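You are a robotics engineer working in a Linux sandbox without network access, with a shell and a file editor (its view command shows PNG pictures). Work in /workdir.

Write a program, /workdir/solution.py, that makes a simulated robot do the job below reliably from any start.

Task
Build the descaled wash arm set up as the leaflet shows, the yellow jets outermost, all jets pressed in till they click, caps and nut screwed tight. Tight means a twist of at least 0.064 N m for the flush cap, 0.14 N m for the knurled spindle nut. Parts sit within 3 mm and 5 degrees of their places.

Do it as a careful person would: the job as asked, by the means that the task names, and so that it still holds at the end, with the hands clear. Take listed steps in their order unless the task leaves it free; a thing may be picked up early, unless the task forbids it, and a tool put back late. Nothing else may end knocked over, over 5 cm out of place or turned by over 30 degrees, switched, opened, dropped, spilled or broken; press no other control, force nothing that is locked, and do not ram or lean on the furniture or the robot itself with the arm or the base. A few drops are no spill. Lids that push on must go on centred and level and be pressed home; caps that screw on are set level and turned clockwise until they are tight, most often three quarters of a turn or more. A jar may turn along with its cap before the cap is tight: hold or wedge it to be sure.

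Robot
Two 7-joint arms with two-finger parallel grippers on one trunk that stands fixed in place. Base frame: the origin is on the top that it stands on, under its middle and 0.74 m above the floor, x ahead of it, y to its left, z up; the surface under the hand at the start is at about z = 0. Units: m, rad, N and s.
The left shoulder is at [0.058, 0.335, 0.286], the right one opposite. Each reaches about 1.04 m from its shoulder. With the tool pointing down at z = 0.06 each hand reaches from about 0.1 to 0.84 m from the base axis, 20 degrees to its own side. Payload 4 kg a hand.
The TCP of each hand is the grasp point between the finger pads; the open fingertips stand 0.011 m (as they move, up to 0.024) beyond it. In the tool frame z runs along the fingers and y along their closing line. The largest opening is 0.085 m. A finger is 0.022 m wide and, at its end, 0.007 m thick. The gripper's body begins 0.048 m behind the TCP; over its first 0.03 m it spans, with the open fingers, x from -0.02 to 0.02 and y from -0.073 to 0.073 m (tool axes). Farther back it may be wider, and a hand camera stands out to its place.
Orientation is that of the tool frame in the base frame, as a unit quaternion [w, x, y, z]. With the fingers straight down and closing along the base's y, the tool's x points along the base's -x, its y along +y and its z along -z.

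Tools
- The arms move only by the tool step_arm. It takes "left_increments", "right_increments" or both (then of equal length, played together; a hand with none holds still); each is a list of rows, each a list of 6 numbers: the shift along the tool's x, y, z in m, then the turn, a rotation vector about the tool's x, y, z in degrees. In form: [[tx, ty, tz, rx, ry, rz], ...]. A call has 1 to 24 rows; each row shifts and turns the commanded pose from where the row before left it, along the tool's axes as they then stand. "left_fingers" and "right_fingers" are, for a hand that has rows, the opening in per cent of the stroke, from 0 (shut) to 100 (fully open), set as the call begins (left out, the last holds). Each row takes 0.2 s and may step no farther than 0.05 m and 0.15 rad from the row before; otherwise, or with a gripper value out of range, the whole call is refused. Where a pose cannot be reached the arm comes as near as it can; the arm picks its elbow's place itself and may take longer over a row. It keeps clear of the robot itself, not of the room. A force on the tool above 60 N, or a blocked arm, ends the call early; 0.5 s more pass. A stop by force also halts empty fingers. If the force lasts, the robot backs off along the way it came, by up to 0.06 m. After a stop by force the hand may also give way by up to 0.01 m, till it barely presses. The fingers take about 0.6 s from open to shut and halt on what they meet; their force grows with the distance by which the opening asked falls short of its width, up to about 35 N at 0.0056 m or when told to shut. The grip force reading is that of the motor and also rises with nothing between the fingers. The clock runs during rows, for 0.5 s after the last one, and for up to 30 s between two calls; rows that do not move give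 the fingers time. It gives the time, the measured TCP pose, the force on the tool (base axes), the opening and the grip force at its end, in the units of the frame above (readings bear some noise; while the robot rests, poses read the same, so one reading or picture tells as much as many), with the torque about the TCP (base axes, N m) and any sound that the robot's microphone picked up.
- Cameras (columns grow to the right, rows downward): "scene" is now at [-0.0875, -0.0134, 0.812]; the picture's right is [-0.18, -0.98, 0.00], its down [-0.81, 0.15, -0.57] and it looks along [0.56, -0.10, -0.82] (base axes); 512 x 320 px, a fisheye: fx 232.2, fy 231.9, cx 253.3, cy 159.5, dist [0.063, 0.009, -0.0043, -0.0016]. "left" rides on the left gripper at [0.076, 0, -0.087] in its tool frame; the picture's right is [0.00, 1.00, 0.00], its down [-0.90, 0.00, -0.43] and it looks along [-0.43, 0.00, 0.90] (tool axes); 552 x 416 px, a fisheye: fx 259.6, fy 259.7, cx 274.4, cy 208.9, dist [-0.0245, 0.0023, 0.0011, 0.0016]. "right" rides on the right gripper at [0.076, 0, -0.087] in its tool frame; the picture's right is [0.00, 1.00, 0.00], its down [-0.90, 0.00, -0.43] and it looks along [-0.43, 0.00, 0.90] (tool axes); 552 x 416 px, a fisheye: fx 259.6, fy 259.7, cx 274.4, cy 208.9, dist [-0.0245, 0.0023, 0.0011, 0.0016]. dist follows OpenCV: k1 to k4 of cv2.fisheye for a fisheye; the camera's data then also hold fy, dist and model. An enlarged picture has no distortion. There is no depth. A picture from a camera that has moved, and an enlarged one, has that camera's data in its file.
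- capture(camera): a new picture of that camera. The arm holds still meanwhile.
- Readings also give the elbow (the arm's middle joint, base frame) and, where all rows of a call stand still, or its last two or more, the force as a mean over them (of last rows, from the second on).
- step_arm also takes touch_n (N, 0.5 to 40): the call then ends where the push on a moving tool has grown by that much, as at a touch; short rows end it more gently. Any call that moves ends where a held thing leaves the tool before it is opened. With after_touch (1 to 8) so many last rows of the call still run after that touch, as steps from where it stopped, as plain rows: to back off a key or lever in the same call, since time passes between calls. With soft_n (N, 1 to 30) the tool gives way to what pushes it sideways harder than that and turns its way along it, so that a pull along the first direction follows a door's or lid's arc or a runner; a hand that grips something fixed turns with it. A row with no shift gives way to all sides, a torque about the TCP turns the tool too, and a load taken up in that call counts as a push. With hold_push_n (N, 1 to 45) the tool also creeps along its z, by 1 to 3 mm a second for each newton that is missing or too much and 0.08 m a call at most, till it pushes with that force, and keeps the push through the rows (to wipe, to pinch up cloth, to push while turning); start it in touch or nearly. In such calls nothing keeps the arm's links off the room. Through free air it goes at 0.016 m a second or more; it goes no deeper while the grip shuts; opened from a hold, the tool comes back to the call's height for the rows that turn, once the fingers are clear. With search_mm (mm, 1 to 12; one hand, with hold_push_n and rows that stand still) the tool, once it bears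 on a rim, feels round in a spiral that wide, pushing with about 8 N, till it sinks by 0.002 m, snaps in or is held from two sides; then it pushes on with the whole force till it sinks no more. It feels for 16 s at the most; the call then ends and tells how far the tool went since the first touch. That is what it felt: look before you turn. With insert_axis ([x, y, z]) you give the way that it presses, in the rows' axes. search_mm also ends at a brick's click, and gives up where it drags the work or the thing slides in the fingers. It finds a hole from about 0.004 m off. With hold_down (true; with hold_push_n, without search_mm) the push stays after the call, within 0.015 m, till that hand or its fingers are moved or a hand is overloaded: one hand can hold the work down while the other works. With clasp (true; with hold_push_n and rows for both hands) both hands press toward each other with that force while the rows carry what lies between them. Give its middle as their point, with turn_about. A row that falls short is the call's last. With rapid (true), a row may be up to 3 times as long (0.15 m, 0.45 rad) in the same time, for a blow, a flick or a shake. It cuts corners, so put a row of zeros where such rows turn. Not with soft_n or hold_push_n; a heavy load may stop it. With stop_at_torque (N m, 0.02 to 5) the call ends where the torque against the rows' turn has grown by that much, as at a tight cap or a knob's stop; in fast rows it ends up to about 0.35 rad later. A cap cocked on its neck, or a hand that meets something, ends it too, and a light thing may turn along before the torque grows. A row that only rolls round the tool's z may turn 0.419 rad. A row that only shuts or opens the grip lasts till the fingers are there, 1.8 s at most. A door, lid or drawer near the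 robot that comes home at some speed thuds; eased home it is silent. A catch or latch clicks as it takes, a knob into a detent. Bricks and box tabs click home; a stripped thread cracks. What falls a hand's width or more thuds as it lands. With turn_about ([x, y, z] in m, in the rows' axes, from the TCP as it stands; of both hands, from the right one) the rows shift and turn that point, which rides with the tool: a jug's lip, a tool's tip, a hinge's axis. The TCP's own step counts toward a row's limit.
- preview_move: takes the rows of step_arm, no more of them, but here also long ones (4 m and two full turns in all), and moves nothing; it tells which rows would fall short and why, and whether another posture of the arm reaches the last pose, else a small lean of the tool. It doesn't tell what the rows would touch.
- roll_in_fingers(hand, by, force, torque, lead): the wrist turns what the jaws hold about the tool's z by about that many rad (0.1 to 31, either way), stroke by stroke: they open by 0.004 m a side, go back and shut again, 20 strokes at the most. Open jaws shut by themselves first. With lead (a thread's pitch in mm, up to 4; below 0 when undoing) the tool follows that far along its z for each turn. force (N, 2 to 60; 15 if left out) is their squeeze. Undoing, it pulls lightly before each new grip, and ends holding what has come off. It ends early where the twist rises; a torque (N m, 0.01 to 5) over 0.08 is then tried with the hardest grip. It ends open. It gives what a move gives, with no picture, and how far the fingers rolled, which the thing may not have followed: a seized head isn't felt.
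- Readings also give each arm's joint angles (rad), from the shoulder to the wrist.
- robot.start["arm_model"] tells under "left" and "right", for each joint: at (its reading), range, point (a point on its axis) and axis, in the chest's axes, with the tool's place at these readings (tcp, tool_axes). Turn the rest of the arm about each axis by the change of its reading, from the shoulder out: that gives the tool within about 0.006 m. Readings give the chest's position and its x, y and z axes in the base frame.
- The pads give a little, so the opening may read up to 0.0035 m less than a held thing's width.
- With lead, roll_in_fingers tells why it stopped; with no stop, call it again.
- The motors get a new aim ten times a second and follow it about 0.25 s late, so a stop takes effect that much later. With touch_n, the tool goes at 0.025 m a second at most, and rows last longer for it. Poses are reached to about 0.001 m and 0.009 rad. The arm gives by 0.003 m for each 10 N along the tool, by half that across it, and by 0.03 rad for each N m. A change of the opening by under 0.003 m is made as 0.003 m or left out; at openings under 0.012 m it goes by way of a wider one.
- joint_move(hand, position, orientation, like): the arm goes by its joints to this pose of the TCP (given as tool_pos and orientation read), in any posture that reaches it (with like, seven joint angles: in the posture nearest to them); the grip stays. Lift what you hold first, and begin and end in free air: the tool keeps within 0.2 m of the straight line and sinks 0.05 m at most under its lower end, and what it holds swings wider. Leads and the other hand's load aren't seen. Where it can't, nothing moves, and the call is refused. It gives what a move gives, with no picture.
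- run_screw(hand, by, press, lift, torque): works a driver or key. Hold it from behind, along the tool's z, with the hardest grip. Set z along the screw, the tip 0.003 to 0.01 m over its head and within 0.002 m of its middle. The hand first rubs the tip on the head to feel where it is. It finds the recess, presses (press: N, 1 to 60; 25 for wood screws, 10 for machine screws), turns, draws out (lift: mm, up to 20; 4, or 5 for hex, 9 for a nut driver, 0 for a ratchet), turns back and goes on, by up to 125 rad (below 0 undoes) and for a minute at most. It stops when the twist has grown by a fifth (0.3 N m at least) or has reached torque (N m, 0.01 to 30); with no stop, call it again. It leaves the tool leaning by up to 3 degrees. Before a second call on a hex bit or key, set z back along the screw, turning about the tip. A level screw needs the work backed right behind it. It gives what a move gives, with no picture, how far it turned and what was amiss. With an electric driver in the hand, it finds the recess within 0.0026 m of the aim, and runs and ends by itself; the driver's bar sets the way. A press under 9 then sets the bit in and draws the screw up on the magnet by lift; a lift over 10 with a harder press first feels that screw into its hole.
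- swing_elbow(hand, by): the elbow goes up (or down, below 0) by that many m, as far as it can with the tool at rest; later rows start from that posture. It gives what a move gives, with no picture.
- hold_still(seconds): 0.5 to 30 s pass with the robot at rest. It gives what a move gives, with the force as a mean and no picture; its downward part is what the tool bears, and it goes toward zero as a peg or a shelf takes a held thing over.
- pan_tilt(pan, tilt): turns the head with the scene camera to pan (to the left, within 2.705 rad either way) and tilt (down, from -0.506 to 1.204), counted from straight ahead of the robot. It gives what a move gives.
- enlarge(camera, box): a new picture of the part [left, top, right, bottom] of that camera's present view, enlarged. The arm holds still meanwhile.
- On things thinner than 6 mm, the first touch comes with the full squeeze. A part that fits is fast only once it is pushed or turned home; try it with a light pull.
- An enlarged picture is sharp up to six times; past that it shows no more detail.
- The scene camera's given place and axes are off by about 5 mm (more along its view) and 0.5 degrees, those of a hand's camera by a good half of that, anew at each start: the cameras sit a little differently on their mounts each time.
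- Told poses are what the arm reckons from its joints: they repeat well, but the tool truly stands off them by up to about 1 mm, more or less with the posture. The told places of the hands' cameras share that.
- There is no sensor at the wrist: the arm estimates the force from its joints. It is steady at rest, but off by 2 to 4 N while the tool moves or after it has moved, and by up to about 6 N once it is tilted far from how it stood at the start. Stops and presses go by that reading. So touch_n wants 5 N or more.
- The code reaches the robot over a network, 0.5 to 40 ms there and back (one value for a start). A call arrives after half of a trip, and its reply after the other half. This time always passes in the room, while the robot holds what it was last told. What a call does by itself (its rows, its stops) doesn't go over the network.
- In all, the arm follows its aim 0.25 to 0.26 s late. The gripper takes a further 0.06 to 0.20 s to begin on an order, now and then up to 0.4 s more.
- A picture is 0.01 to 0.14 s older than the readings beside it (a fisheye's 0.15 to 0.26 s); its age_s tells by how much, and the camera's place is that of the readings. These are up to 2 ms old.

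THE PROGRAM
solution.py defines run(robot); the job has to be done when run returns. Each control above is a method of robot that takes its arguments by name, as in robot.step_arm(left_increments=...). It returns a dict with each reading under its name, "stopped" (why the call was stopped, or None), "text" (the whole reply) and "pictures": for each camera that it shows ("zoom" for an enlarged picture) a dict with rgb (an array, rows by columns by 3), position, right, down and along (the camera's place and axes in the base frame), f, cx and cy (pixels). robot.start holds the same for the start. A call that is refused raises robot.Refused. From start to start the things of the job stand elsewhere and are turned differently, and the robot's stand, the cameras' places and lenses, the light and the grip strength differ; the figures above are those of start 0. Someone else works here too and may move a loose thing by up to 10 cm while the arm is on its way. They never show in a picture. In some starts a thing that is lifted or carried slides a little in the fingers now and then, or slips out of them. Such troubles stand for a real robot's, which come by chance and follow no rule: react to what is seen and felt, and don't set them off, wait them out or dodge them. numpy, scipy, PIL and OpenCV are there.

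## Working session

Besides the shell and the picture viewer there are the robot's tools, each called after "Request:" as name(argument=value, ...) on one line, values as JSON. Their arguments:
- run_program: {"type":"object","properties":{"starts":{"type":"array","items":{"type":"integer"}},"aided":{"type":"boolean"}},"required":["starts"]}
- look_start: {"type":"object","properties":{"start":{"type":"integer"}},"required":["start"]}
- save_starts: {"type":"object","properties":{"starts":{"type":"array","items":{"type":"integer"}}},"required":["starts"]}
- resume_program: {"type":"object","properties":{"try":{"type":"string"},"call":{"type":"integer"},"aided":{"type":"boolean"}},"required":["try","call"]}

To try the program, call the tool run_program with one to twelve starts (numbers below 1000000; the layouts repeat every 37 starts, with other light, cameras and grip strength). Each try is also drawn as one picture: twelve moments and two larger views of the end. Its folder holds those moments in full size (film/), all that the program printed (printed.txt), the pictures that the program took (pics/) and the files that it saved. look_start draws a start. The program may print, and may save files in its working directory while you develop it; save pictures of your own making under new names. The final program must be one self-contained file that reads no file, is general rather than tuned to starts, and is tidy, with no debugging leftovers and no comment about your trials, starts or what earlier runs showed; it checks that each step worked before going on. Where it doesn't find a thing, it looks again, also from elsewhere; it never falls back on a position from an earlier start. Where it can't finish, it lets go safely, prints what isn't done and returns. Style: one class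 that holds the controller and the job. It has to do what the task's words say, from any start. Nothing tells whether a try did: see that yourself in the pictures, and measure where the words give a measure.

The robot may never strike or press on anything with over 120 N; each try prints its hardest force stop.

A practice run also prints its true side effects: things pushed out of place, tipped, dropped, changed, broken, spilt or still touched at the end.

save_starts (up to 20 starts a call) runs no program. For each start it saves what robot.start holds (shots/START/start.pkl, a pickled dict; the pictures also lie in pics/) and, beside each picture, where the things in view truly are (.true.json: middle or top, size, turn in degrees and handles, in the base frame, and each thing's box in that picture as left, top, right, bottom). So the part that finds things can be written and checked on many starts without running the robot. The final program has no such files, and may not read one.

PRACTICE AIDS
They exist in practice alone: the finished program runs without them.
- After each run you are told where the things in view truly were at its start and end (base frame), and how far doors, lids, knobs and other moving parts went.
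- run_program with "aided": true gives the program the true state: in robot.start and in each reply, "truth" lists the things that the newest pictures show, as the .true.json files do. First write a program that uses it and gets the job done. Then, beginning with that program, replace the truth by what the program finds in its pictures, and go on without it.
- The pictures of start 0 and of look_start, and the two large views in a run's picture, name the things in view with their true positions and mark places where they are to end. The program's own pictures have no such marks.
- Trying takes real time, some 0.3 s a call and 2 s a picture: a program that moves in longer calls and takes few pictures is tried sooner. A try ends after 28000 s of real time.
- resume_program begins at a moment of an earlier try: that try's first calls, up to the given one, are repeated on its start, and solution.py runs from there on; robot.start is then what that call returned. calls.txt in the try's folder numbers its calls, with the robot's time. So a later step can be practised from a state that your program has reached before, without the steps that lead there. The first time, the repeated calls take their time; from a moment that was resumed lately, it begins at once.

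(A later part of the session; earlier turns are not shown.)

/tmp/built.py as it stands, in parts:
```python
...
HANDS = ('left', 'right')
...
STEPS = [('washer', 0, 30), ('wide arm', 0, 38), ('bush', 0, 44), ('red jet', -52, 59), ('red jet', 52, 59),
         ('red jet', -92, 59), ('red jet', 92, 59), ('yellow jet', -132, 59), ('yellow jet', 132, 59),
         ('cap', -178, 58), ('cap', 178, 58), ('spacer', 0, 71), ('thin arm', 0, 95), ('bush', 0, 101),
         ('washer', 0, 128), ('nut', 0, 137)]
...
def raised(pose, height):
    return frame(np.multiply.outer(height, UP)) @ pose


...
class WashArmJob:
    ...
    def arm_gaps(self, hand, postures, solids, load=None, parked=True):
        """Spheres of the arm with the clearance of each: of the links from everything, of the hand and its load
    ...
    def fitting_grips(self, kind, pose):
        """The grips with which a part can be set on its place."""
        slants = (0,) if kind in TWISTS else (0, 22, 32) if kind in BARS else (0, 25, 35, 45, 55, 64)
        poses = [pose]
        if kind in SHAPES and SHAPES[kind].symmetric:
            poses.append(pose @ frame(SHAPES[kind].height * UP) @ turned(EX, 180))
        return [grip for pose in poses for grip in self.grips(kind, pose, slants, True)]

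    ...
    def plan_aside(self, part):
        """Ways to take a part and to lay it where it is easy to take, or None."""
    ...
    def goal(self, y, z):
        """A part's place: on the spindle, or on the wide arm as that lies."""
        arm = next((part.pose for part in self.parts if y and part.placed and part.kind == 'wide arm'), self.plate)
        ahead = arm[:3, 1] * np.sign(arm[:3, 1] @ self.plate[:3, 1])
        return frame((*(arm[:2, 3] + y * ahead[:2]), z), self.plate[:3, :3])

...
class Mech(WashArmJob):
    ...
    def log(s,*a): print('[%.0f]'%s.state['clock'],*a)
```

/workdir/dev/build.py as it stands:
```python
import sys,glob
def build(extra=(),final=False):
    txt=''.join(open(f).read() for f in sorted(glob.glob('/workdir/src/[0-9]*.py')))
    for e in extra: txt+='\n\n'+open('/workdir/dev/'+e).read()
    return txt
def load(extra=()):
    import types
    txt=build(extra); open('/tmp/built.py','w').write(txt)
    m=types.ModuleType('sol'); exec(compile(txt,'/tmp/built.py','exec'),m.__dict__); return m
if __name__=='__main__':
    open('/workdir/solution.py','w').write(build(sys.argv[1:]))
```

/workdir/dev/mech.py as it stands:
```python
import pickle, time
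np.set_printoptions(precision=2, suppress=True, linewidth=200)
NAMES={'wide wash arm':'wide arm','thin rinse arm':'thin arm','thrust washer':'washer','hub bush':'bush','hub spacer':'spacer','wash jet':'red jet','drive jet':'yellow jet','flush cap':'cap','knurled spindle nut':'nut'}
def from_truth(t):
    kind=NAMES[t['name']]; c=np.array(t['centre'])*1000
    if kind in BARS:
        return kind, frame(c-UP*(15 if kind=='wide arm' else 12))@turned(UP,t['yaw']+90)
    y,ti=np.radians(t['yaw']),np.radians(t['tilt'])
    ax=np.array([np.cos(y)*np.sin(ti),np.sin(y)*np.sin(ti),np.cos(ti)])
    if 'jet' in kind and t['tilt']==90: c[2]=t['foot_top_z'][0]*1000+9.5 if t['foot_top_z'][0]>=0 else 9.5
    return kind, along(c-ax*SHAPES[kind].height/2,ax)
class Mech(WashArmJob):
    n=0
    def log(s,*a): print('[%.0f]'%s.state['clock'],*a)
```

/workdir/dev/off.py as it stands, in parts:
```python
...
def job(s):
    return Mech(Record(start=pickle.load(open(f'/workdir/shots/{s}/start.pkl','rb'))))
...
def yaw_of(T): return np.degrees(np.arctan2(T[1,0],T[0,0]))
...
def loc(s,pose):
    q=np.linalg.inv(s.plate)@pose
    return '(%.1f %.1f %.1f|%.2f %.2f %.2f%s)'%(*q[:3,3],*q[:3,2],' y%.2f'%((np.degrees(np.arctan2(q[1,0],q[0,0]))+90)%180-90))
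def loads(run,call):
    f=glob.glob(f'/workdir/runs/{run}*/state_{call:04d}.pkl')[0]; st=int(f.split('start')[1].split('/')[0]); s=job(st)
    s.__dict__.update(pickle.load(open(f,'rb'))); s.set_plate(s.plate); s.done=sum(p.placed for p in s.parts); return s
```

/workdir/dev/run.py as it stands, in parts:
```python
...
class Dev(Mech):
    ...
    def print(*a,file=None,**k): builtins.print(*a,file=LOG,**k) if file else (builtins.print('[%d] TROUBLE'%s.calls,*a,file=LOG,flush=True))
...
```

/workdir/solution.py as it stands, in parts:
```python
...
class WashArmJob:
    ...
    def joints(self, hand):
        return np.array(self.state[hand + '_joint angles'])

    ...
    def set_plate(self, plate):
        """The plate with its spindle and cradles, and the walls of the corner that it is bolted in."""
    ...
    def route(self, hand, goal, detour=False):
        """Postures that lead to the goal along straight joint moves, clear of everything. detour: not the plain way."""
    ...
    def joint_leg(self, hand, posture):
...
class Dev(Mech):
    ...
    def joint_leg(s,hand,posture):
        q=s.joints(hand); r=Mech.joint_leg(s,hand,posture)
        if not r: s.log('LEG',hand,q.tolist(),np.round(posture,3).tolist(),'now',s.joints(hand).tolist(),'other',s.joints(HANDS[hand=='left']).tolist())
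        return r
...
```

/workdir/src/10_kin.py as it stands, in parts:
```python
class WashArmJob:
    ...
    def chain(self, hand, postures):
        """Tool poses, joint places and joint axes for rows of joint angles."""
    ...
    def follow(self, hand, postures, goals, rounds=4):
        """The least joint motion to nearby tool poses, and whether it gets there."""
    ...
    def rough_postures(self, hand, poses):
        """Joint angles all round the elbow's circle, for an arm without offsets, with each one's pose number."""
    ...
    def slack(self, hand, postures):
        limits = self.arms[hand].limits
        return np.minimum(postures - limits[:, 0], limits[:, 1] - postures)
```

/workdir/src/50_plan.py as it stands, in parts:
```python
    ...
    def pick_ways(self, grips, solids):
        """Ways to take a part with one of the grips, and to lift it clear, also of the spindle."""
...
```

```bash
cd /workdir; sed -n 186,204p runs/031_start6/log.txt | cut -c1-300; grep -hE "step_arm None|lower to 57.0|lower to 136.0 |tightened|roll_in" runs/031_start{2,5,7,11}/log.txt | cut -c1-250 | head -90
```

```text
[957 1619] tightened True
[964 1632] measure cap True sup 0.80 v[120, 121] (-1.1 -177.8 58.0|0.00 0.00 1.00 y-0.00) TRUE (-0.6 -178.0 58.0|0.00 0.00 1.00 y0.01)[0.058, 0.076]
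[964 1632] === STEP cap (-0.4 178.1 58.0|0.00 0.00 1.00 y0.00) cpu 92
[964 1632] take cap right (0, 0) open 44.2 cost 0.7 (220.4 -199.3 -0.3|-0.00 -0.00 1.00 y-60.10)
[981 1667]    hover fit 0.73 [122] [ 0.31 -0.   -0.01] gap 28.1
[987 1673]    grip sup 0.74 v[123] 1 moved [-0.27  0.31  0.66] [ 0.05 -0.29 -0.  ] (-4.7 193.9 91.4|0.00 -0.01 1.00 y-74.86) TRUE (-4.6 193.0 92.0|0.00 0.00 1.00 y0.01)[0.092, 0.11]
[990 1675]    base 0.62 (0.3 0.2 37.9|0.00 0.00 1.00 y-0.07) spin (0.6 178.2 57.9|0.00 0.00 1.00 y-75.02)
[991 1677]    lower to 72.0 left -0.4 (0.6 177.9 71.6|-0.00 0.00 1.00 y-74.86) F [ 0.2 -2.1 -0.3] 
[995 1681]    lower to 65.0 left -0.9 (0.0 178.6 64.1|0.00 -0.00 1.00 y-74.95) F [-1.1 -1.3 -0.1] 
[996 1683]    lower to 57.0 left 4.0 (0.0 178.5 61.0|0.00 -0.00 1.00 y-74.95) F [-1.5 -3.4  5.2] 
[997 1685]    step_arm None stopped in row 5 (right hand): the force on the tool passed its limit  (-6.3 173.1 83.3|-0.01 -0.03 -1.00 y45.68) F [-1.  -2.3  1.7] M [0.54, 0.1, -0.16] q [ 1.72  1.26  1.37  1.1  -1.19  1.57 -3.  ]
[1008 1764]    roll_in_fingers 11.537 the twist at the wrist rose to the torque asked for (0.9 178.0 83.8|-0.01 -0.00 -1.00 y13.90) F [-1.1 -1.7 -0.9] M [0.38, -0.3, 0.01] q [ 1.26  0.95  0.04  1.08 -0.05  1.12 -0.97]
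[1009 1776]    roll_in_fingers 0.035 the twist at the wrist rose to the torque asked for (0.8 177.8 83.6|-0.01 -0.00 -1.00 y6.66) F [-0.4 -1.2  0.4] M [0.35, -0.19, 0.04] q [ 1.27  0.95  0.07  1.09 -0.07  1.12 -1.08]
[1010 1788]    roll_in_fingers 0.035 the twist at the wrist rose to the torque asked for (0.9 178.2 83.4|-0.02 -0.00 -1.00 y0.24) F [-1.3 -2.3  0.1] M [0.4, -0.23, -0.08] q [ 1.28  0.95  0.09  1.09 -0.1   1.12 -1.17]
[1012 1791] tightened True
[1018 1800] measure cap True sup 0.75 v[124, 125] (1.4 178.6 58.9|-0.00 0.00 1.00 y0.00) TRUE (1.4 178.0 58.0|0.00 0.00 1.00 y0.01)[0.058, 0.076]
[1018 1800] === STEP spacer (0.0 0.0 71.0|0.00 0.00 1.00 y0.00) cpu 94
[1018 1800] take spacer right (35, 0) open 47.8 cost 0.9 (-140.0 61.5 0.2|-0.01 -0.01 1.00 y0.01)
[1034 1832]    hover fit 0.90 [126] [-1.08 -0.52  0.  ] gap 30.8
[888 1492]    lower to 57.0 left 6.8 (-0.8 -177.8 63.8|-0.01 -0.01 1.00 y-45.44) F [ 0.5 -0.3  1.4] stop
[889 1496]    step_arm None  (-0.8 -177.8 89.0|0.00 0.01 -1.00 y14.51) F [-1.8  3.1  7. ] M [-0.11, 0.28, 0.12] q [-2.48 -1.09  2.02  1.38  0.98  1.28  1.05]
[901 1566]    roll_in_fingers 10.664 the twist at the wrist rose to the torque asked for (-1.8 -176.8 87.1|0.00 -0.01 -1.00 y51.99) F [0.4 0.8 1.5] M [0.03, 0.05, 0.04] q [-2.44 -1.    2.19  1.4   0.85  1.16  0.46]
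[902 1578]    roll_in_fingers 0.035 the twist at the wrist rose to the torque asked for (-1.5 -176.8 87.2|0.00 -0.01 -1.00 y44.45) F [-1.1 -0.1  0.9] M [0.0, -0.11, -0.02] q [-2.45 -1.02  2.15  1.4   0.88  1.18  0.58]
[903 1590]    roll_in_fingers 0.035 the twist at the wrist rose to the torque asked for (-0.8 -176.7 87.3|0.00 -0.01 -1.00 y37.02) F [-0.3  1.2  2. ] M [-0.09, 0.22, 0.03] q [-2.46 -1.03  2.13  1.4   0.9   1.19  0.7 ]
[905 1593] tightened True
[946 1675]    lower to 57.0 left 5.0 (0.1 178.5 62.0|0.00 0.00 1.00 y45.02) F [-0.5 -0.2  3.1] stop
[947 1679]    step_arm None  (-0.2 179.7 88.4|0.00 -0.00 -1.00 y-75.26) F [-2.   1.7  8.3] M [-0.08, -0.01, -0.03] q [ 0.71  0.32  0.01  2.4  -0.01  0.42  0.62]
[959 1748]    roll_in_fingers 10.35 the twist at the wrist rose to the torque asked for (-0.2 179.5 85.1|0.00 0.01 -1.00 y39.41) F [ 0.6  0.5 -0.9] M [-0.12, 0.16, -0.06] q [ 0.01  0.52 -0.93  2.37  0.8   0.6   0.88]
[960 1759]    roll_in_fingers 0.035 the twist at the wrist rose to the torque asked for (-0.5 179.5 85.2|0.00 0.01 -1.00 y32.20) F [-1.5  0.2 -0.5] M [0.1, -0.28, 0.05] q [-0.01  0.53 -0.96  2.38  0.82  0.61  0.97]
[961 1771]    roll_in_fingers 0.035 the twist at the wrist rose to the torque asked for (-0.6 179.5 85.2|0.01 0.00 -1.00 y27.00) F [-0.5  0.   1.7] M [-0.19, 0.02, 0.04] q [-0.02  0.54 -0.98  2.38  0.84  0.62  1.04]
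[963 1774] tightened True
[1231 2176]    lower to 136.0 left 12.0 (-0.4 0.5 148.0|0.01 -0.00 1.00 y-59.95) F [-0.3 -0.6  1. ] stop
[1232 2179]    step_arm None  (-0.7 1.1 175.1|0.01 -0.01 -1.00 y0.04) F [-1.8  4.1  6.1] M [0.0, -0.06, 0.07] q [ 0.33  0.62 -1.1   1.84  0.64  1.07  1.46]
[1244 2259]    roll_in_fingers 15.882  (-0.4 1.4 171.6|-0.00 0.00 -1.00 y79.49) F [0.4 0.8 2.1] M [-0.12, 0.09, 0.06] q [ 0.25  0.85 -1.4   1.83  0.88  1.27  2.99]
[1245 2319]    roll_in_fingers 12.566  (-0.8 0.6 168.4|0.01 -0.01 -1.00 y79.33) F [ 0.9 -0.5  0.6] M [0.31, 0.16, -0.12] q [ 0.26  0.81 -1.35  1.85  0.86  1.22  3.01]
[1246 2370]    roll_in_fingers 6.964 the twist at the wrist rose to the torque asked for (-0.6 0.8 166.7|0.01 -0.00 -1.00 y88.09) F [-1.2  0.7  0.4] M [0.01, -0.02, 0.09] q [ 0.7   0.43 -0.49  1.86  0.26  0.91  0.29]
[1247 2382]    roll_in_fingers 0.035 the twist at the wrist rose to the torque asked for (-0.6 0.7 166.6|0.01 -0.00 -1.00 y81.44) F [-0.1  0.7  0.3] M [-0.14, 0.05, 0.16] q [ 0.67  0.44 -0.52  1.86  0.28  0.91  0.4 ]
[1248 2394]    roll_in_fingers 0.017 the twist at the wrist rose to the torque asked for (-0.5 0.8 166.5|0.00 -0.00 -1.00 y73.53) F [-0.1  1.3 -0.1] M [0.01, -0.11, 0.11] q [ 0.65  0.45 -0.56  1.86  0.3   0.91  0.52]
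[1250 2397] tightened True
[1019 1693]    lower to 57.0 left 6.8 (-0.4 -177.3 63.8|-0.00 -0.00 1.00 y-74.80) F [ 0.  -0.7  2.1] stop
[1020 1698]    step_arm None  (-0.9 -178.5 88.9|-0.00 0.00 -1.00 y-15.11) F [0.7 3.2 6.2] M [-0.2, 0.18, -0.08] q [ 1.1   1.08 -0.46  0.85  0.42  1.28  1.95]
[1034 1774]    roll_in_fingers 10.385 the twist at the wrist rose to the torque asked for (-1.7 -177.5 85.4|-0.00 0.00 -1.00 y-86.29) F [ 0.3 -1.7  1.2] M [0.05, -0.06, -0.21] q [ 1.21  1.04 -0.14  0.87  0.13  1.24  0.18]
[1035 1786]    roll_in_fingers 0.035 the twist at the wrist rose to the torque asked for (-1.8 -177.5 85.3|0.00 0.00 -1.00 y85.85) F [ 0.7 -1.1  1.1] M [-0.06, -0.05, 0.01] q [ 1.2   1.05 -0.17  0.87  0.15  1.24  0.31]
[1036 1798]    roll_in_fingers 0.035 the twist at the wrist rose to the torque asked for (-1.6 -177.5 85.3|0.00 0.00 -1.00 y76.83) F [-0.1 -1.3  0.7] M [0.03, -0.16, -0.16] q [ 1.19  1.05 -0.2   0.87  0.19  1.24  0.45]
[1038 1801] tightened True
[1078 1872]    lower to 57.0 left 4.8 (0.1 179.0 61.8|-0.01 0.00 1.00 y-44.63) F [-0.4  0.9 -1.1] stop
[1079 1877]    step_arm None  (0.8 178.5 89.2|0.00 -0.00 -1.00 y14.88) F [ 2.2 -2.3  4.5] M [0.15, 0.3, 0.0] q [ 1.83  0.93  1.26  1.87 -0.99  1.15 -3.08]
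[1094 1955]    roll_in_fingers 10.297 the twist at the wrist rose to the torque asked for (-0.5 177.2 85.4|-0.00 -0.01 -1.00 y0.98) F [ 1.1 -0.6 -1.4] M [0.21, 0.08, -0.05] q [ 1.19  0.59  0.14  1.84 -0.11  0.72 -0.98]
[1095 1966]    roll_in_fingers 0.035 the twist at the wrist rose to the torque asked for (-0.2 177.1 85.1|-0.01 -0.01 -1.00 y-5.90) F [-1.   0.6 -1.6] M [-0.22, -0.22, -0.05] q [ 1.2   0.59  0.16  1.85 -0.14  0.72 -1.06]
[1096 1978]    roll_in_fingers 0.052 the twist at the wrist rose to the torque asked for (0.0 177.1 85.1|-0.01 -0.00 -1.00 y-10.96) F [ 1.5  1.1 -0.9] M [0.06, 0.16, 0.05] q [ 1.21  0.59  0.18  1.85 -0.16  0.72 -1.13]
[1098 1981] tightened True
[1315 2302]    lower to 136.0 left 9.1 (-0.6 0.4 145.1|0.00 -0.00 1.00 y-59.70) F [0.6 0.8 1.8] stop
[1316 2305]    step_arm None  (0.6 0.1 173.2|0.01 -0.01 -1.00 y0.41) F [ 2.7 -0.5  6.6] M [-0.09, 0.14, 0.09] q [ 0.53  0.89 -1.21  1.53  0.85  1.31  1.3 ]
[1328 2384]    roll_in_fingers 15.533  (-0.5 -0.3 167.5|-0.00 -0.00 -1.00 y85.12) F [1.1 0.3 0.8] M [-0.28, 0.09, 0.02] q [ 0.54  0.88 -1.18  1.53  0.83  1.29  2.98]
[1329 2444]    roll_in_fingers 12.566  (-0.8 -0.4 165.5|-0.00 0.00 -1.00 y84.87) F [ 1.5 -0.1  0.9] M [-0.16, 0.11, 0.04] q [ 0.55  0.88 -1.16  1.53  0.82  1.29  2.99]
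[1330 2495]    roll_in_fingers 7.4 the twist at the wrist rose to the torque asked for (-0.7 -0.5 163.9|-0.01 0.01 -1.00 y70.69) F [1.  0.5 0.4] M [-0.21, 0.12, -0.15] q [ 0.88  0.62 -0.44  1.54  0.29  1.05  0.52]
[1331 2507]    roll_in_fingers 0.035 the twist at the wrist rose to the torque asked for (-0.9 -0.7 164.1|0.00 0.01 -1.00 y62.48) F [ 1.1 -0.5  0.1] M [-0.17, 0.13, -0.09] q [ 0.86  0.63 -0.48  1.54  0.32  1.05  0.63]
[1332 2519]    roll_in_fingers 0.035 the twist at the wrist rose to the torque asked for (-1.0 -0.7 164.1|0.00 0.00 -1.00 y54.99) F [ 0.7 -0.2  1.3] M [-0.02, 0.08, 0.02] q [ 0.84  0.63 -0.52  1.55  0.34  1.06  0.74]
[1334 2522] tightened True
[972 1625]    lower to 57.0 left 4.9 (-0.0 -177.7 61.9|-0.00 0.00 1.00 y44.98) F [0.8 1.2 0.8] stop
[973 1626]    step_arm None stopped in row 2 (left hand): the torque grew by the amount asked; the (-0.4 -176.9 90.0|0.01 0.00 -1.00 y34.76) F [0.7 2.1 1.7] M [-0.2, 0.05, 0.08] q [ 1.26  1.03 -0.01  0.87  0.02  1.24 -1.88]
[983 1694]    roll_in_fingers 12.025 the twist at the wrist rose to the torque asked for (0.8 -177.4 86.2|0.01 0.00 -1.00 y-72.55) F [ 0.9  2.4 -0.7] M [-0.22, 0.22, -0.1] q [ 1.2   1.05 -0.19  0.86  0.18  1.24 -0.08]
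[984 1706]    roll_in_fingers 0.035 the twist at the wrist rose to the torque asked for (-0.1 -177.2 86.2|0.01 -0.00 -1.00 y-78.92) F [0.7 1.1 0.2] M [-0.03, 0.18, 0.12] q [ 1.19  1.05 -0.21  0.87  0.2   1.24  0.02]
[985 1717]    roll_in_fingers 0.035 the twist at the wrist rose to the torque asked for (-1.0 -177.2 86.4|0.01 -0.01 -1.00 y-87.29) F [-0.8  0.9  0.1] M [0.01, -0.04, -0.04] q [ 1.18  1.05 -0.24  0.88  0.23  1.23  0.15]
[987 1721] tightened True
[1024 1788]    lower to 57.0 left 5.4 (0.8 177.1 62.4|-0.00 -0.00 1.00 y44.73) F [-3.7 -0.6  0.4] stop
[1025 1792]    step_arm None  (0.0 178.1 88.9|0.01 0.01 -1.00 y-75.66) F [-1.7  3.5  5.4] M [-0.18, 0.08, 0.05] q [ 1.48  0.62  0.56  1.87 -0.47  0.77 -1.98]
[1036 1858]    roll_in_fingers 9.983 the twist at the wrist rose to the torque asked for (0.5 177.3 85.4|-0.01 0.00 -1.00 y-83.24) F [-2.1 -1.2  0.3] M [0.03, -0.16, 0.15] q [ 1.39  0.62  0.45  1.86 -0.39  0.75 -2.17]
[1037 1870]    roll_in_fingers 0.035 the twist at the wrist rose to the torque asked for (0.4 177.6 85.4|-0.01 0.01 -1.00 y88.17) F [-1.1  0.5  1.3] M [-0.02, 0.04, -0.05] q [ 1.42  0.62  0.49  1.87 -0.43  0.76 -2.29]
[1038 1882]    roll_in_fingers 0.035 the twist at the wrist rose to the torque asked for (0.3 177.6 85.3|-0.00 0.01 -1.00 y80.30) F [-1.2  0.8  1.1] M [-0.07, -0.13, -0.07] q [ 1.45  0.63  0.53  1.87 -0.46  0.76 -2.4 ]
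[1040 1885] tightened True
[1274 2230]    lower to 136.0 left 10.8 (0.0 0.2 146.8|-0.00 -0.00 1.00 y-0.24) F [0.3 1.3 1.8] stop
[1275 2234]    step_arm None  (3.6 1.5 177.1|-0.12 -0.00 -0.99 y60.41) F [0.2 2.1 5.9] M [-0.02, -0.26, 0.02] q [ 0.74  0.67 -0.56  1.47  0.24  1.15  0.77]
[1286 2311]    roll_in_fingers 15.882  (0.3 0.4 170.4|-0.00 -0.01 -1.00 y-85.59) F [-0.3  3.  -0.7] M [-0.27, 0.02, 0.17] q [ 0.55  0.85 -1.13  1.53  0.79  1.26  2.85]
[1287 2371]    roll_in_fingers 12.741  (0.1 1.1 167.8|-0.00 -0.00 -1.00 y84.28) F [0.2 0.4 1. ] M [-0.01, 0.0, 0.03] q [ 0.54  0.87 -1.16  1.53  0.82  1.28  3.  ]
[1288 2424]    roll_in_fingers 8.587 the twist at the wrist rose to the torque asked for (0.6 0.5 165.0|-0.01 0.01 -1.00 y-23.95) F [ 0.3 -1.2 -0.2] M [0.37, -0.02, -0.05] q [ 0.65  0.74 -0.86  1.53  0.59  1.16  1.93]
[1289 2436]    roll_in_fingers 0.0 the twist at the wrist rose to the torque asked for (0.9 0.4 164.8|-0.01 0.01 -1.00 y-24.17) F [-0.1 -1.2  2.1] M [0.22, 0.05, 0.03] q [ 0.65  0.74 -0.86  1.53  0.59  1.15  1.93]
[1290 2447]    roll_in_fingers 0.0 the twist at the wrist rose to the torque asked for (1.0 0.4 164.8|-0.01 0.01 -1.00 y-23.83) F [0.8 0.7 1.5] M [-0.02, 0.07, -0.1] q [ 0.65  0.74 -0.86  1.53  0.59  1.15  1.93]
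[1292 2451] tightened True
[719 1246]    step_arm None stopped in row 4 (left hand): it sank and bears again, or is held from (17.5 -128.2 88.6|-0.69 -0.19 -0.70 y15.16) F [ 0.2 -2.6  3.8] M [0.05, -0.1, -0.13] q [ 0.85  1.2  -0.07  0.82 -0.65  1.52  2.15]
[843 1443]    lower to 57.0 left 6.7 (1.6 -178.9 63.7|-0.00 -0.00 1.00 y-74.93) F [-0.1 -0.8 -0.2] stop
[844 1444]    step_arm None stopped in row 3 (left hand): the torque grew by the amount asked; the (1.6 -179.6 84.0|0.00 0.01 -1.00 y82.76) F [ 3.  -0.6  2.5] M [0.27, 0.45, 0.04] q [ 1.23  1.05 -0.09  0.85  0.08  1.25  0.39]
[854 1521]    roll_in_fingers 12.409 the twist at the wrist rose to the torque asked for (0.3 -178.5 85.6|0.01 0.01 -1.00 y-73.18) F [ 1.2 -2.   1.3] M [0.33, 0.25, 0.02] q [ 1.24  1.04 -0.09  0.86  0.09  1.24 -0.04]
[855 1533]    roll_in_fingers 0.035 the twist at the wrist rose to the torque asked for (-0.2 -178.3 85.8|0.01 0.00 -1.00 y-80.86) F [ 0.2 -0.1  1.5] M [-0.07, -0.01, 0.08] q [ 1.23  1.04 -0.12  0.87  0.12  1.23  0.09]
[856 1545]    roll_in_fingers 0.035 the twist at the wrist rose to the torque asked for (0.2 -178.3 85.8|0.01 0.00 -1.00 y-88.32) F [ 1.6 -1.4  0. ] M [0.32, 0.37, -0.03] q [ 1.21  1.04 -0.14  0.87  0.14  1.23  0.2 ]
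[858 1548] tightened True
[899 1618]    lower to 57.0 left 5.0 (0.5 178.1 62.0|0.00 -0.00 1.00 y-60.23) F [ 2.4 -0.1  2.7] stop
[900 1623]    step_arm None  (1.3 177.5 89.2|-0.01 -0.00 -1.00 y13.45) F [ 1.4 -1.1  7.2] M [-0.17, 0.26, -0.06] q [ 1.84  0.96  1.31  1.87 -1.03  1.2  -3.06]
[915 1703]    roll_in_fingers 10.35 the twist at the wrist rose to the torque asked for (0.5 177.7 86.3|-0.00 -0.01 -1.00 y-4.35) F [ 2.6  0.5 -1.7] M [-0.1, 0.27, 0.01] q [ 1.2   0.59  0.16  1.84 -0.13  0.73 -1.04]
[916 1715]    roll_in_fingers 0.035 the twist at the wrist rose to the torque asked for (0.3 177.7 86.3|-0.00 -0.01 -1.00 y-9.05) F [ 2.4  1.  -1.3] M [-0.33, 0.15, -0.11] q [ 1.22  0.59  0.18  1.85 -0.15  0.72 -1.1 ]
[917 1727]    roll_in_fingers 0.035 the twist at the wrist rose to the torque asked for (0.4 177.7 86.1|-0.00 -0.00 -1.00 y-17.13) F [2.1 1.5 0.8] M [-0.4, 0.33, 0.01] q [ 1.24  0.59  0.22  1.85 -0.19  0.72 -1.21]
[919 1730] tightened True
[1157 2069]    lower to 136.0 left 9.2 (-0.4 -0.2 145.2|-0.00 0.00 1.00 y-44.96) F [1.  0.6 3.4] stop
[1158 2075]    step_arm None  (-1.9 -0.6 171.9|0.00 -0.01 -1.00 y14.83) F [-0.2 -0.8  3.8] M [-0.26, 0.47, -0.22] q [ 1.92  0.38  1.42  2.22 -0.47  0.92 -3.08]
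[1168 2166]    roll_in_fingers 9.46  (-0.0 0.1 169.9|-0.01 0.00 -1.00 y72.40) F [ 2.4 -0.9 -2.2] M [0.04, 0.41, -0.09] q [ 1.39  0.18  0.68  2.21 -0.16  0.81  0.66]
[1169 2236]    roll_in_fingers 17.279  (-0.2 -0.1 165.4|0.01 0.01 -1.00 y-17.60) F [ 3.1  1.  -1.7] M [-0.21, 0.53, 0.08] q [ 1.88  0.89  1.87  2.24 -0.87  1.35 -3.06]
[1170 2299]    roll_in_fingers 8.308 the twist at the wrist rose to the torque asked for (-0.1 -0.1 163.5|0.01 0.01 -1.00 y78.45) F [ 2.7  0.8 -1.7] M [-0.44, 0.48, -0.12] q [ 1.74  0.27  1.14  2.24 -0.35  0.81 -2.14]
[1171 2311]    roll_in_fingers 0.0 the twist at the wrist rose to the torque asked for (-0.1 -0.0 163.5|0.00 0.01 -1.00 y78.77) F [ 2.8 -0.2  0.7] M [-0.16, 0.49, 0.08] q [ 1.73  0.27  1.13  2.24 -0.35  0.81 -2.14]
[1172 2323]    roll_in_fingers 0.0 the twist at the wrist rose to the torque asked for (-0.0 0.2 163.5|0.00 0.01 -1.00 y78.77) F [ 2.1  0.7 -0.9] M [-0.23, 0.45, 0.03] q [ 1.73  0.27  1.13  2.24 -0.34  0.81 -2.14]
[1174 2326] tightened True
```

```bash
cd /workdir; cat dev/ed.py; cat > /tmp/a.py <<'E'
from off import *
s=loads('031_start10',1001)
print({h:s.arms[h].signs for h in HANDS}, {h:s.arms[h].base for h in HANDS}, s.arms['left'].limits)
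for p in s.parts: print(p.kind,p.placed,loc(s,p.pose))
kind,y,z=STEPS[s.done]; goal=s.goal(y,z); print(kind,goal[:3,3])
part=[p for p in s.parts if p.kind=='cap' and not p.placed][0]
solids=s.solids(part)
picks=s.pick_ways(s.fitting_grips('cap',part.pose),solids); print('picks',[(w.hand) for w in picks][:5],len(picks))
w=s.pick_ways(s.fitting_grips(kind, goal), s.solids(part)); print('goal picks',len(w),set(x.hand for x in w))
print(s.plan_aside(part))
E
./pp /tmp/a.py
```

```text
import os; os.chdir('/workdir')
def sub(p,a,b):
    t=open(p).read(); assert t.count(a)==1,(p,a,t.count(a)); open(p,'w').write(t.replace(a,b))
def between(p,a,b,new):
    t=open(p).read(); i=t.index(a); j=t.index(b,i) if b else len(t); open(p,'w').write(t[:i]+new+t[j:])
{'left': array([-1.,  1.,  1.,  1.,  1.,  1.,  1.]), 'right': array([ 1.,  1., -1.,  1., -1.,  1., -1.])} {'left': array([ 60.1, 330.2, 157.5]), 'right': array([  60.1, -329.8,  157.5])} [[-3.05  3.05]
 [-2.2   2.2 ]
 [-3.05  3.05]
 [ 0.03  2.53]
 [-3.05  3.05]
 [-2.04  2.04]
 [-3.05  3.05]]
wide arm True (-0.3 0.1 38.0|0.00 0.00 1.00 y0.20)
thin arm False (176.4 3.4 13.7|-0.01 -0.01 1.00 y-9.95)
yellow jet True (0.6 -132.1 59.2|0.00 -0.00 1.00 y0.00)
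red jet True (-0.8 51.8 59.2|-0.00 0.01 1.00 y0.00)
red jet True (0.6 -91.5 59.4|-0.00 0.00 1.00 y0.00)
red jet True (0.2 -52.4 59.3|-0.00 0.00 1.00 y0.00)
yellow jet True (-0.5 132.7 59.0|0.00 0.00 1.00 y-0.00)
spacer False (289.5 361.0 0.2|-0.01 -0.00 1.00 y0.09)
bush True (0.1 -0.1 43.7|-0.01 -0.01 1.00 y-0.00)
bush False (20.6 439.7 -0.4|-0.00 -0.00 1.00 y0.09)
red jet True (-0.2 91.5 59.1|-0.00 0.00 1.00 y0.00)
cap False (120.2 -402.2 0.1|0.00 -0.00 1.00 y0.09)
washer True (0.8 -0.3 29.9|-0.02 -0.02 1.00 y75.40)
washer False (147.8 449.3 -0.2|-0.00 -0.02 1.00 y-35.19)
nut False (-11.2 361.5 7.9|0.00 0.02 1.00 y0.10)
cap True (-0.3 -177.6 58.4|0.00 -0.00 1.00 y0.00)
cap [259.9 458.   58. ]
picks ['right', 'right', 'right', 'right', 'right'] 684
goal picks 0 set()
(namespace(hand='right', number=np.int64(3), pose=array([[   0.97,    0.26,   -0.  ,  380.06],
       [   0.26,   -0.97,    0.  , -122.6 ],
       [  -0.  ,   -0.  ,   -1.  ,   25.61],
       [   0.  ,    0.  ,    0.  ,    1.  ]]), opening=np.float64(44.2), rise=np.float64(70.0), posture=array([ 0.98,  0.52,  0.57,  2.04, -0.44,  0.7 ,  0.13]), cost=np.float64(0.4033056459798121), grip=namespace(spin=array([[   0.97,   -0.26,    0.  ,  380.01],
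       [   0.26,    0.97,   -0.  , -122.54],
       [  -0.  ,    0.  ,    1.  ,    0.09],
       [   0.  ,    0.  ,    0.  ,    1.  ]]), hold=array([[ 1.  ,  0.  ,  0.  , -0.  ],
       [ 0.  , -1.  ,  0.  ,  0.  ],
       [ 0.  ,  0.  , -1.  , 25.52],
       [ 0.  ,  0.  ,  0.  ,  1.  ]]), width=np.float64(28.2), cost=np.float64(0.4033056459798121), style=(0, 1))), namespace(hand='right', number=np.int64(7), pose=array([[   0.97,    0.26,    0.  ,  419.83],
       [   0.26,   -0.97,    0.  , -140.38],
       [   0.  ,    0.  ,   -1.  ,   25.52],
       [   0.  ,    0.  ,    0.  ,    1.  ]]), opening=np.float64(44.2), rise=np.float64(60.00000000000001), posture=array([ 0.84,  0.58,  0.51,  1.97, -0.42,  0.7 ,  0.19]), cost=np.float64(0.20894312594584477), goal=0, spin=array([[   0.97,   -0.26,    0.  ,  419.83],
       [   0.26,    0.97,    0.  , -140.38],
       [   0.  ,    0.  ,    1.  ,    0.  ],
       [   0.  ,    0.  ,    0.  ,    1.  ]]), grip=namespace(spin=array([[   0.5 ,    0.87,    0.  ,  380.01],
       [  -0.87,    0.5 ,   -0.  , -122.54],
       [  -0.  ,   -0.  ,    1.  ,    0.09],
       [   0.  ,    0.  ,    0.  ,    1.  ]]), hold=array([[ 1.  ,  0.  ,  0.  , -0.  ],
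       [ 0.  , -1.  ,  0.  ,  0.  ],
       [ 0.  ,  0.  , -1.  , 25.52],
       [ 0.  ,  0.  ,  0.  ,  1.  ]]), width=np.float64(28.2), cost=np.float64(0.39573040233017037), style=(0, 1))))
```

```bash
cd /workdir; cat > /tmp/a.py <<'E'
from off import *
s=loads('031_start10',1001)
print(s.arms['left'].lengths, s.arms['left'].shoulder, s.arms['left'].links)
kind,y,z=STEPS[s.done]; goal=s.goal(y,z)
part=[p for p in s.parts if p.kind=='cap' and not p.placed][0]
solids=s.solids(part)
g=s.fitting_grips(kind,goal)
poses=np.array([x.spin@x.hold for x in g[:48]])
for h in (0,35,70):
  P=raised(poses,h)
  q,idx=s.rough_postures('left',P)
  q,ok=s.follow('left',q,P[idx],8)
  sl=s.slack('left',q); 
  c,gp=s.arm_gaps('left',q,solids)
  good=ok&(sl.min(1)>0.0)
  print(h,len(q),ok.sum(),good.sum())
  o=np.argsort(-np.minimum(sl.min(1)*300,gp.min(1)+10)-1000*good)[:8]
  for k in o: print('  ',q[k],'slack %.2f'%sl[k].min(),'gap %.1f'%gp[k].min(),gp[k].argmin(),'x',P[idx[k]][:2,0])
for st in range(25):
    try:
        import json
        t=pickle.load(open(f'/workdir/dev/plates.pkl','rb'))
    except Exception as e: print(e); break
print(type(t)); 
for k,v in (t.items() if isinstance(t,dict) else enumerate(t)): print(k, v if not hasattr(v,'shape') else (v[:2,3],round(yaw_of(v),1)))
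E
./pp /tmp/a.py 2>&1 | cut -c1-200
```

```text
[420.84 314.39 309.5 ] [ 60.1 330.2 285.8] [[ -0.02   5.38 128.3 ]
 [ -0.02   6.39 210.43]
 [ -0.    -6.35 210.41]
 [  0.07  -6.42 208.4 ]
 [ -0.05  -0.19 105.99]
 [  0.05  -0.18 167.5 ]
 [  0.    -0.03 142.  ]]
0 1440 1440 1346
   [-1.49  0.94 -1.52  2.45  1.16  1.07  0.22] slack 0.08 gap 60.0 0 x [ 0.5  -0.87]
   [-1.49  0.94 -1.52  2.45  1.16  1.07  0.22] slack 0.08 gap 60.0 0 x [ 0.5  -0.87]
   [-1.49  0.94 -1.52  2.45  1.16  1.07 -0.05] slack 0.08 gap 60.0 0 x [ 0.71 -0.71]
   [-1.49  0.94 -1.52  2.45  1.16  1.07 -0.05] slack 0.08 gap 60.0 0 x [ 0.71 -0.71]
   [-1.49  0.94 -1.52  2.45  1.16  1.07  0.48] slack 0.08 gap 60.0 0 x [ 0.26 -0.97]
   [-1.49  0.94 -1.52  2.45  1.16  1.07  0.48] slack 0.08 gap 60.0 0 x [ 0.26 -0.97]
   [-1.49  0.94 -1.52  2.45  1.16  1.07 -0.31] slack 0.08 gap 60.0 0 x [ 0.87 -0.5 ]
   [-1.49  0.94 -1.52  2.45  1.16  1.07 -0.31] slack 0.08 gap 60.0 0 x [ 0.87 -0.5 ]
35 1440 1440 1348
   [-1.58  0.68 -1.48  2.39  0.91  0.91  0.52] slack 0.14 gap 60.0 0 x [ 0.5  -0.87]
   [-1.58  0.68 -1.48  2.39  0.91  0.91  0.52] slack 0.14 gap 60.0 0 x [ 0.5  -0.87]
   [-1.58  0.68 -1.48  2.39  0.91  0.91  0.25] slack 0.14 gap 60.0 0 x [ 0.71 -0.71]
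   [-1.58  0.68 -1.48  2.39  0.91  0.91  0.25] slack 0.14 gap 60.0 0 x [ 0.71 -0.71]
   [-1.58  0.68 -1.48  2.39  0.91  0.91  0.78] slack 0.14 gap 60.0 0 x [ 0.26 -0.97]
   [-1.58  0.68 -1.48  2.39  0.91  0.91  0.78] slack 0.14 gap 60.0 0 x [ 0.26 -0.97]
   [-1.58  0.68 -1.48  2.39  0.91  0.91 -0.01] slack 0.14 gap 60.0 0 x [ 0.87 -0.5 ]
   [-1.58  0.68 -1.48  2.39  0.91  0.91 -0.01] slack 0.14 gap 60.0 0 x [ 0.87 -0.5 ]
70 1440 1440 1362
   [-1.7   0.63 -1.61  2.33  0.77  1.    0.64] slack 0.20 gap 60.0 0 x [ 0.5  -0.87]
   [-1.7   0.63 -1.61  2.33  0.77  1.    0.64] slack 0.20 gap 60.0 0 x [ 0.5  -0.87]
   [-1.7   0.63 -1.61  2.33  0.77  1.    0.38] slack 0.20 gap 60.0 0 x [ 0.71 -0.71]
   [-1.7   0.63 -1.61  2.33  0.77  1.    0.38] slack 0.20 gap 60.0 0 x [ 0.71 -0.71]
   [-1.7   0.63 -1.61  2.33  0.77  1.    0.9 ] slack 0.20 gap 60.0 0 x [ 0.26 -0.97]
   [-1.7   0.63 -1.61  2.33  0.77  1.    0.9 ] slack 0.20 gap 60.0 0 x [ 0.26 -0.97]
   [-1.7   0.63 -1.61  2.33  0.77  1.    0.11] slack 0.20 gap 60.0 0 x [ 0.87 -0.5 ]
   [-1.7   0.63 -1.61  2.33  0.77  1.    0.11] slack 0.20 gap 60.0 0 x [ 0.87 -0.5 ]
<class 'dict'>
0 (array([262., -20.]), np.float64(0.0))
1 (array([258., -20.]), np.float64(1.5))
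2 (array([262., -20.]), np.float64(0.0))
3 (array([262., -20.]), np.float64(0.0))
4 (array([258.,  80.]), np.float64(0.0))
5 (array([ 262., -116.]), np.float64(0.0))
6 (array([262.,  80.]), np.float64(0.0))
7 (array([ 258., -120.]), np.float64(0.0))
8 (array([258.,  28.]), np.float64(0.0))
9 (array([258., -20.]), np.float64(0.0))
10 (array([262., 280.]), np.float64(0.0))
11 (array([ 262., -124.]), np.float64(0.0))
12 (array([258., 480.]), np.float64(0.0))
13 (array([210.,  32.]), np.float64(-1.5))
14 (array([450., 372.]), np.float64(-45.0))
15 (array([262.,  80.]), np.float64(0.0))
16 (array([258., 276.]), np.float64(0.0))
17 (array([258., -20.]), np.float64(0.0))
18 (array([262., -20.]), np.float64(0.0))
19 (array([ 262., -120.]), np.float64(0.0))
20 (array([210.,  80.]), np.float64(0.0))
21 (array([ 262., -120.]), np.float64(0.0))
22 (array([214., -16.]), np.float64(0.0))
23 (array([258., -20.]), np.float64(0.0))
24 (array([258.,  28.]), np.float64(0.0))
```

```bash
cd /workdir; cat > /tmp/a.py <<'E'
from off import *
import re,ast
for f in sorted(glob.glob('runs/031_*/log.txt')):
    st=int(f.split('start')[1].split('/')[0]); L=open(f).read().split('\n'); s=None
    for i,l in enumerate(L):
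        if ' LEG ' in l and 'REFUSED' in L[i-1]:
            if s is None:
                s=loads(f'031_start{st}/',int(sorted(glob.glob(f'runs/031_start{st}/state*'))[0][-8:-4])) if 0 else job(st)
            hand=l.split(' LEG ')[1].split()[0]; a,b,now,o=[np.array(ast.literal_eval(x)) for x in re.findall(r'\[[-0-9., e]*,[-0-9., e]*\]',l)]
            oh=HANDS[hand=='left']
            s.state=dict(s.state); s.state[oh+'_joint angles']=o; s.state[hand+'_joint angles']=a
            Q=np.linspace(a,b,11); P,pl,_=s.chain(hand,Q)
            c,g=s.arm_gaps(hand,Q,s.stand,parked=False)
            k=np.unravel_index(g.argmin(),g.shape)
            print(st,l.split(']')[0],hand,'tool',P[0,:3,3].round(),P[-1,:3,3].round(),'z',P[-1,:3,2],'\n     wrist',pl[0,5].round(),pl[-1,5].round(),'elbow',pl[0,3].round(),pl[-1,3].round(),'gap %.0f'%g.min(),k[0],k[1],'minslack %.2f'%s.slack(hand,b).min())
            oP,opl,_=s.chain(oh,o[None]); print('     other elbow',opl[0,3].round(),'wrist',opl[0,5].round(),'tool',oP[0,:3,3].round(), 'head',s.state['head pan, tilt'])
E
./pp /tmp/a.py 2>&1 | cut -c1-200
```

```text
10 [288 567 right tool [199. 284.  97.] [ 120. -135.  260.] z [ 0.17 -0.81 -0.56] 
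     wrist [202. 285. 406.] [ 67. 117. 433.] elbow [ 21.  40. 483.] [  -1. -110.  639.] gap 18 0 13 minslack 0.29
     other elbow [-35. 418. 686.] wrist [-329.  529.  684.] tool [-331.  492.  377.] head [0.183, 1.073]
10 [290 571 right tool [242. 343. 291.] [326. 170. 103.] z [-0.15  0.02 -0.99] 
     wrist [301. 292. 591.] [373. 165. 409.] elbow [174.  29. 474.] [173. -28. 556.] gap 60 0 0 minslack 0.85
     other elbow [-35. 418. 686.] wrist [-329.  529.  684.] tool [-331.  492.  377.] head [0.183, 1.073]
11 [300 585 right tool [112.  15. 157.] [ 105. -308.  578.] z [ 0.94 -0.05  0.33] 
     wrist [ 99.  38. 466.] [-187. -293.  476.] elbow [  88. -190.  682.] [-115. -583.  573.] gap 60 0 0 minslack 0.12
     other elbow [ 70. 328. 706.] wrist [-232.  352.  790.] tool [-307.  357.  490.] head [-0.251, 0.714]
14 [66 128 right tool [ -24.   95. 1055.] [-325. -377. 1089.] z [-0.74  0.35  0.57] 
     wrist [  32. -199.  975.] [ -96. -486.  912.] elbow [  56. -359.  706.] [  60. -549.  646.] gap 60 0 0 minslack 0.85
     other elbow [-37. 419. 686.] wrist [-350.  388.  700.] tool [-348.  326.  396.] head [0.286, 0.817]
14 [72 140 left tool [-238.  191.  628.] [ 11. 294. 810.] z [-0.86 -0.47 -0.17] 
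     wrist [-47. 212. 871.] [279. 440. 862.] elbow [176. 340. 691.] [306. 531. 563.] gap 60 0 0 minslack 0.14
     other elbow [  63. -469.  683.] wrist [-242. -480.  762.] tool [-309. -388.  474.] head [0.286, 0.817]
14 [73 140 left tool [-238.  191.  628.] [298. 325. 962.] z [-0.8  -0.33  0.49] 
     wrist [-47. 212. 871.] [547. 429. 810.] elbow [176. 340. 691.] [380. 420. 544.] gap 60 0 0 minslack 0.22
     other elbow [  63. -469.  683.] wrist [-242. -480.  762.] tool [-309. -388.  474.] head [0.286, 0.817]
2 [862 1454 left tool [ 585. -379.  721.] [ 300. -576.  680.] z [-0.09 -0.95  0.29] 
     wrist [ 356. -171.  733.] [ 328. -281.  592.] elbow [233.  29. 524.] [232. -16. 453.] gap 60 0 0 minslack 0.10
     other elbow [  34. -451.  688.] wrist [ -38. -757.  679.] tool [ -34. -740.  370.] head [-0.03, 0.99]
2 [863 1454 left tool [ 585. -379.  721.] [ 336. -543.  761.] z [ 0.04 -0.87  0.48] 
     wrist [ 356. -171.  733.] [ 325. -272.  611.] elbow [233.  29. 524.] [228. -15. 459.] gap 60 0 0 minslack 0.10
     other elbow [  34. -451.  688.] wrist [ -38. -757.  679.] tool [ -34. -740.  370.] head [-0.03, 0.99]
22 [926 1578 left tool [-348.  327.  397.] [-281.  -73.  615.] z [ 0.46 -0.86  0.24] 
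     wrist [-349.  388.  700.] [-422.  192.  541.] elbow [-36. 421. 686.] [-257.  460.  530.] gap 60 0 0 minslack 1.01
     other elbow [  -5. -433.  689.] wrist [  16. -747.  704.] tool [  78. -751.  401.] head [-0.168, 1.201]
22 [999 1783 right tool [ 285. -475.   98.] [ 428. -229.  298.] z [ 0.35 -0.09 -0.93] 
     wrist [ 284. -475.  407.] [ 321. -200.  587.] elbow [  93. -542.  648.] [  40. -281.  704.] gap 60 0 0 minslack 0.60
     other elbow [-36. 420. 686.] wrist [-349.  387.  701.] tool [-347.  327.  397.] head [-0.168, 1.201]
22 [1001 1784 right tool [ 286. -475.  148.] [ 413. -203.  294.] z [ 0.28 -0.08 -0.96] 
     wrist [ 285. -476.  458.] [ 326. -180.  590.] elbow [  55. -501.  670.] [  43. -261.  701.] gap 60 0 0 minslack 0.64
     other elbow [-36. 420. 686.] wrist [-349.  387.  701.] tool [-347.  327.  397.] head [-0.168, 1.201]
22 [1002 1784 right tool [ 286. -475.  148.] [ 415. -212.  307.] z [ 0.27 -0.08 -0.96] 
     wrist [ 285. -476.  458.] [ 331. -189.  604.] elbow [  55. -501.  670.] [  43. -269.  702.] gap 60 0 0 minslack 0.67
     other elbow [-36. 420. 686.] wrist [-349.  387.  701.] tool [-347.  327.  397.] head [-0.168, 1.201]
22 [1003 1784 right tool [ 286. -475.  148.] [ 415. -212.  307.] z [ 0.27 -0.08 -0.96] 
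     wrist [ 285. -476.  458.] [ 331. -189.  604.] elbow [  55. -501.  670.] [  43. -269.  702.] gap 60 0 0 minslack 0.67
     other elbow [-36. 420. 686.] wrist [-349.  387.  701.] tool [-347.  327.  397.] head [-0.168, 1.201]
23 [329 664 left tool [-268.  413.  824.] [-388.  249. 1089.] z [-0.56 -0.38  0.73] 
     wrist [-11. 322. 971.] [-214.  367.  862.] elbow [ 73. 211. 689.] [ 55. 318. 707.] gap 28 0 0 minslack 1.04
     other elbow [ 42. -49. 598.] wrist [136. 161. 384.] tool [149.  47.  96.] head [-0.012, 1.005]
23 [330 664 left tool [-268.  413.  824.] [-508.  322.  938.] z [-0.94 -0.12  0.32] 
     wrist [-11. 322. 971.] [-218.  361.  838.] elbow [ 73. 211. 689.] [ 61. 298. 706.] gap 28 0 0 minslack 0.57
     other elbow [ 42. -49. 598.] wrist [136. 161. 384.] tool [149.  47.  96.] head [-0.012, 1.005]
6 [1 0 right tool [374. -36. 344.] [ 140. -321.  736.] z [0.98 0.01 0.2 ] 
     wrist [375. -38. 654.] [-163. -325.  673.] elbow [ 156. -261.  690.] [ -66. -608.  576.] gap 39 6 9 minslack 0.26
     other elbow [ 58. 423. 696.] wrist [346. 304. 732.] tool [347. 303. 423.] head [0.546, 1.201]
7 [889 1491 right tool [  62. -568.   79.] [ 369. -931.  202.] z [-0.56 -0.81  0.17] 
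     wrist [ 273. -729.  239.] [ 541. -680.  148.] elbow [ 356. -553.  486.] [ 453. -464.  359.] gap 60 0 0 minslack 0.28
     other elbow [ 71. 341. 707.] wrist [-230.  364.  791.] tool [-304.  369.  490.] head [-0.374, 0.981]
7 [892 1498 right tool [ 123. -939.  822.] [ 217. -843.  840.] z [-0.29  0.09  0.95] 
     wrist [ 354. -740.  769.] [ 307. -872.  545.] elbow [ 277. -476.  616.] [ 364. -592.  414.] gap 60 0 0 minslack 0.65
     other elbow [ 71. 341. 707.] wrist [-230.  364.  791.] tool [-304.  369.  490.] head [-0.374, 0.981]
7 [1132 2026 right tool [177. -53. 546.] [ -43. -243.  673.] z [ 0.88  0.43 -0.21] 
     wrist [  14. -146.  793.] [-314. -377.  739.] elbow [   4. -442.  688.] [-182. -572.  532.] gap 38 0 9 minslack 0.24
     other elbow [ 72. 338. 707.] wrist [-229.  366.  791.] tool [-304.  369.  491.] head [-0.374, 0.981]
```

```bash
cd /workdir; cat > dev/legs.py <<'E'
import sys
CASES={
22:[('right',[-1.545,0.433,-1.244,2.265,0.576,0.815,0.175],[-1.503,-0.134,-1.793,1.858,0.029,1.011,0.073],[0.625,-0.305,-2.358,1.299,-0.017,1.602,1.515]),
    ('left',[0.632,-0.307,-2.351,1.299,-0.016,1.6,-1.042],[0.353,-0.937,-1.64,1.389,0.887,1.033,-1.803],[0.874,-0.302,2.367,1.306,0.007,1.593,-0.871])],
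6:[('right',[0.674,0.286,-0.101,1.401,0.026,1.454,2.368],[1.12,-0.8,-0.748,1.843,1.326,1.781,2.724],[1.449,-0.236,1.066,1.574,0.206,1.677,2.768])],
7:[('right',[1.061,-0.295,-0.429,1.494,0.407,1.531,1.066],[0.763,-0.936,-0.862,1.274,0.514,1.805,1.178],[1.367,0.002,-1.845,1.3,0.007,1.597,-2.468])],
14:[('left',[0.063,0.286,-2.615,1.206,-0.093,1.557,1.161],[-0.63,0.857,-2.913,1.111,-0.242,1.528,0.918],[1.506,-0.321,-1.562,1.3,-0.026,1.602,-0.607])],
10:[('right',[1.288,1.093,1.143,0.18,-1.325,1.892,-1.45],[1.232,0.867,0.449,1.268,-0.506,1.194,-1.31],[-2.351,0.305,0.468,1.3,-0.019,1.602,-1.721])],
}
def run(robot):
    import glob
    s=Mech(robot)
    st=min(CASES,key=lambda k:np.abs(np.array(pickle.load(open(f'/workdir/shots/{k}/start.pkl','rb'))['left_tool_pos'])-robot.start['left_tool_pos']).sum())
    d=pickle.load(open(sorted(glob.glob(f'/workdir/runs/031_start{st}/state*'))[0],'rb')); s.fixtures=d['fixtures']; s.parts=d['parts']; s.set_plate(d['plate'])
    def go(h,q):
        for k in range(4):
            p=s.route(h,np.array(q),k>0)
            if p and all(s.joint_leg(h,x) for x in p): return True
        return False
    for hand,a,b,o in CASES[st]:
        a,b=np.array(a),np.array(b)
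        print('case',hand,go(HANDS[hand=='left'],o),go(hand,a))
        for sh in (1,0.25,0.5,0.75,1,1.25,1.5):
            q=a+sh*(b-a); q0=s.joints(hand); t=s.state['clock']; r=s.joint_leg(hand,q)
            print('  ',sh,r,'moved' if s.state['clock']>t else 'REFUSED',(s.joints(hand)-q).round(2))
            if sh==1 and r: print('back',s.joint_leg(hand,a))
E
python3 dev/build.py mech.py legs.py; cp solution.py /tmp/legs_sol.py
```

```text
(no output)
```

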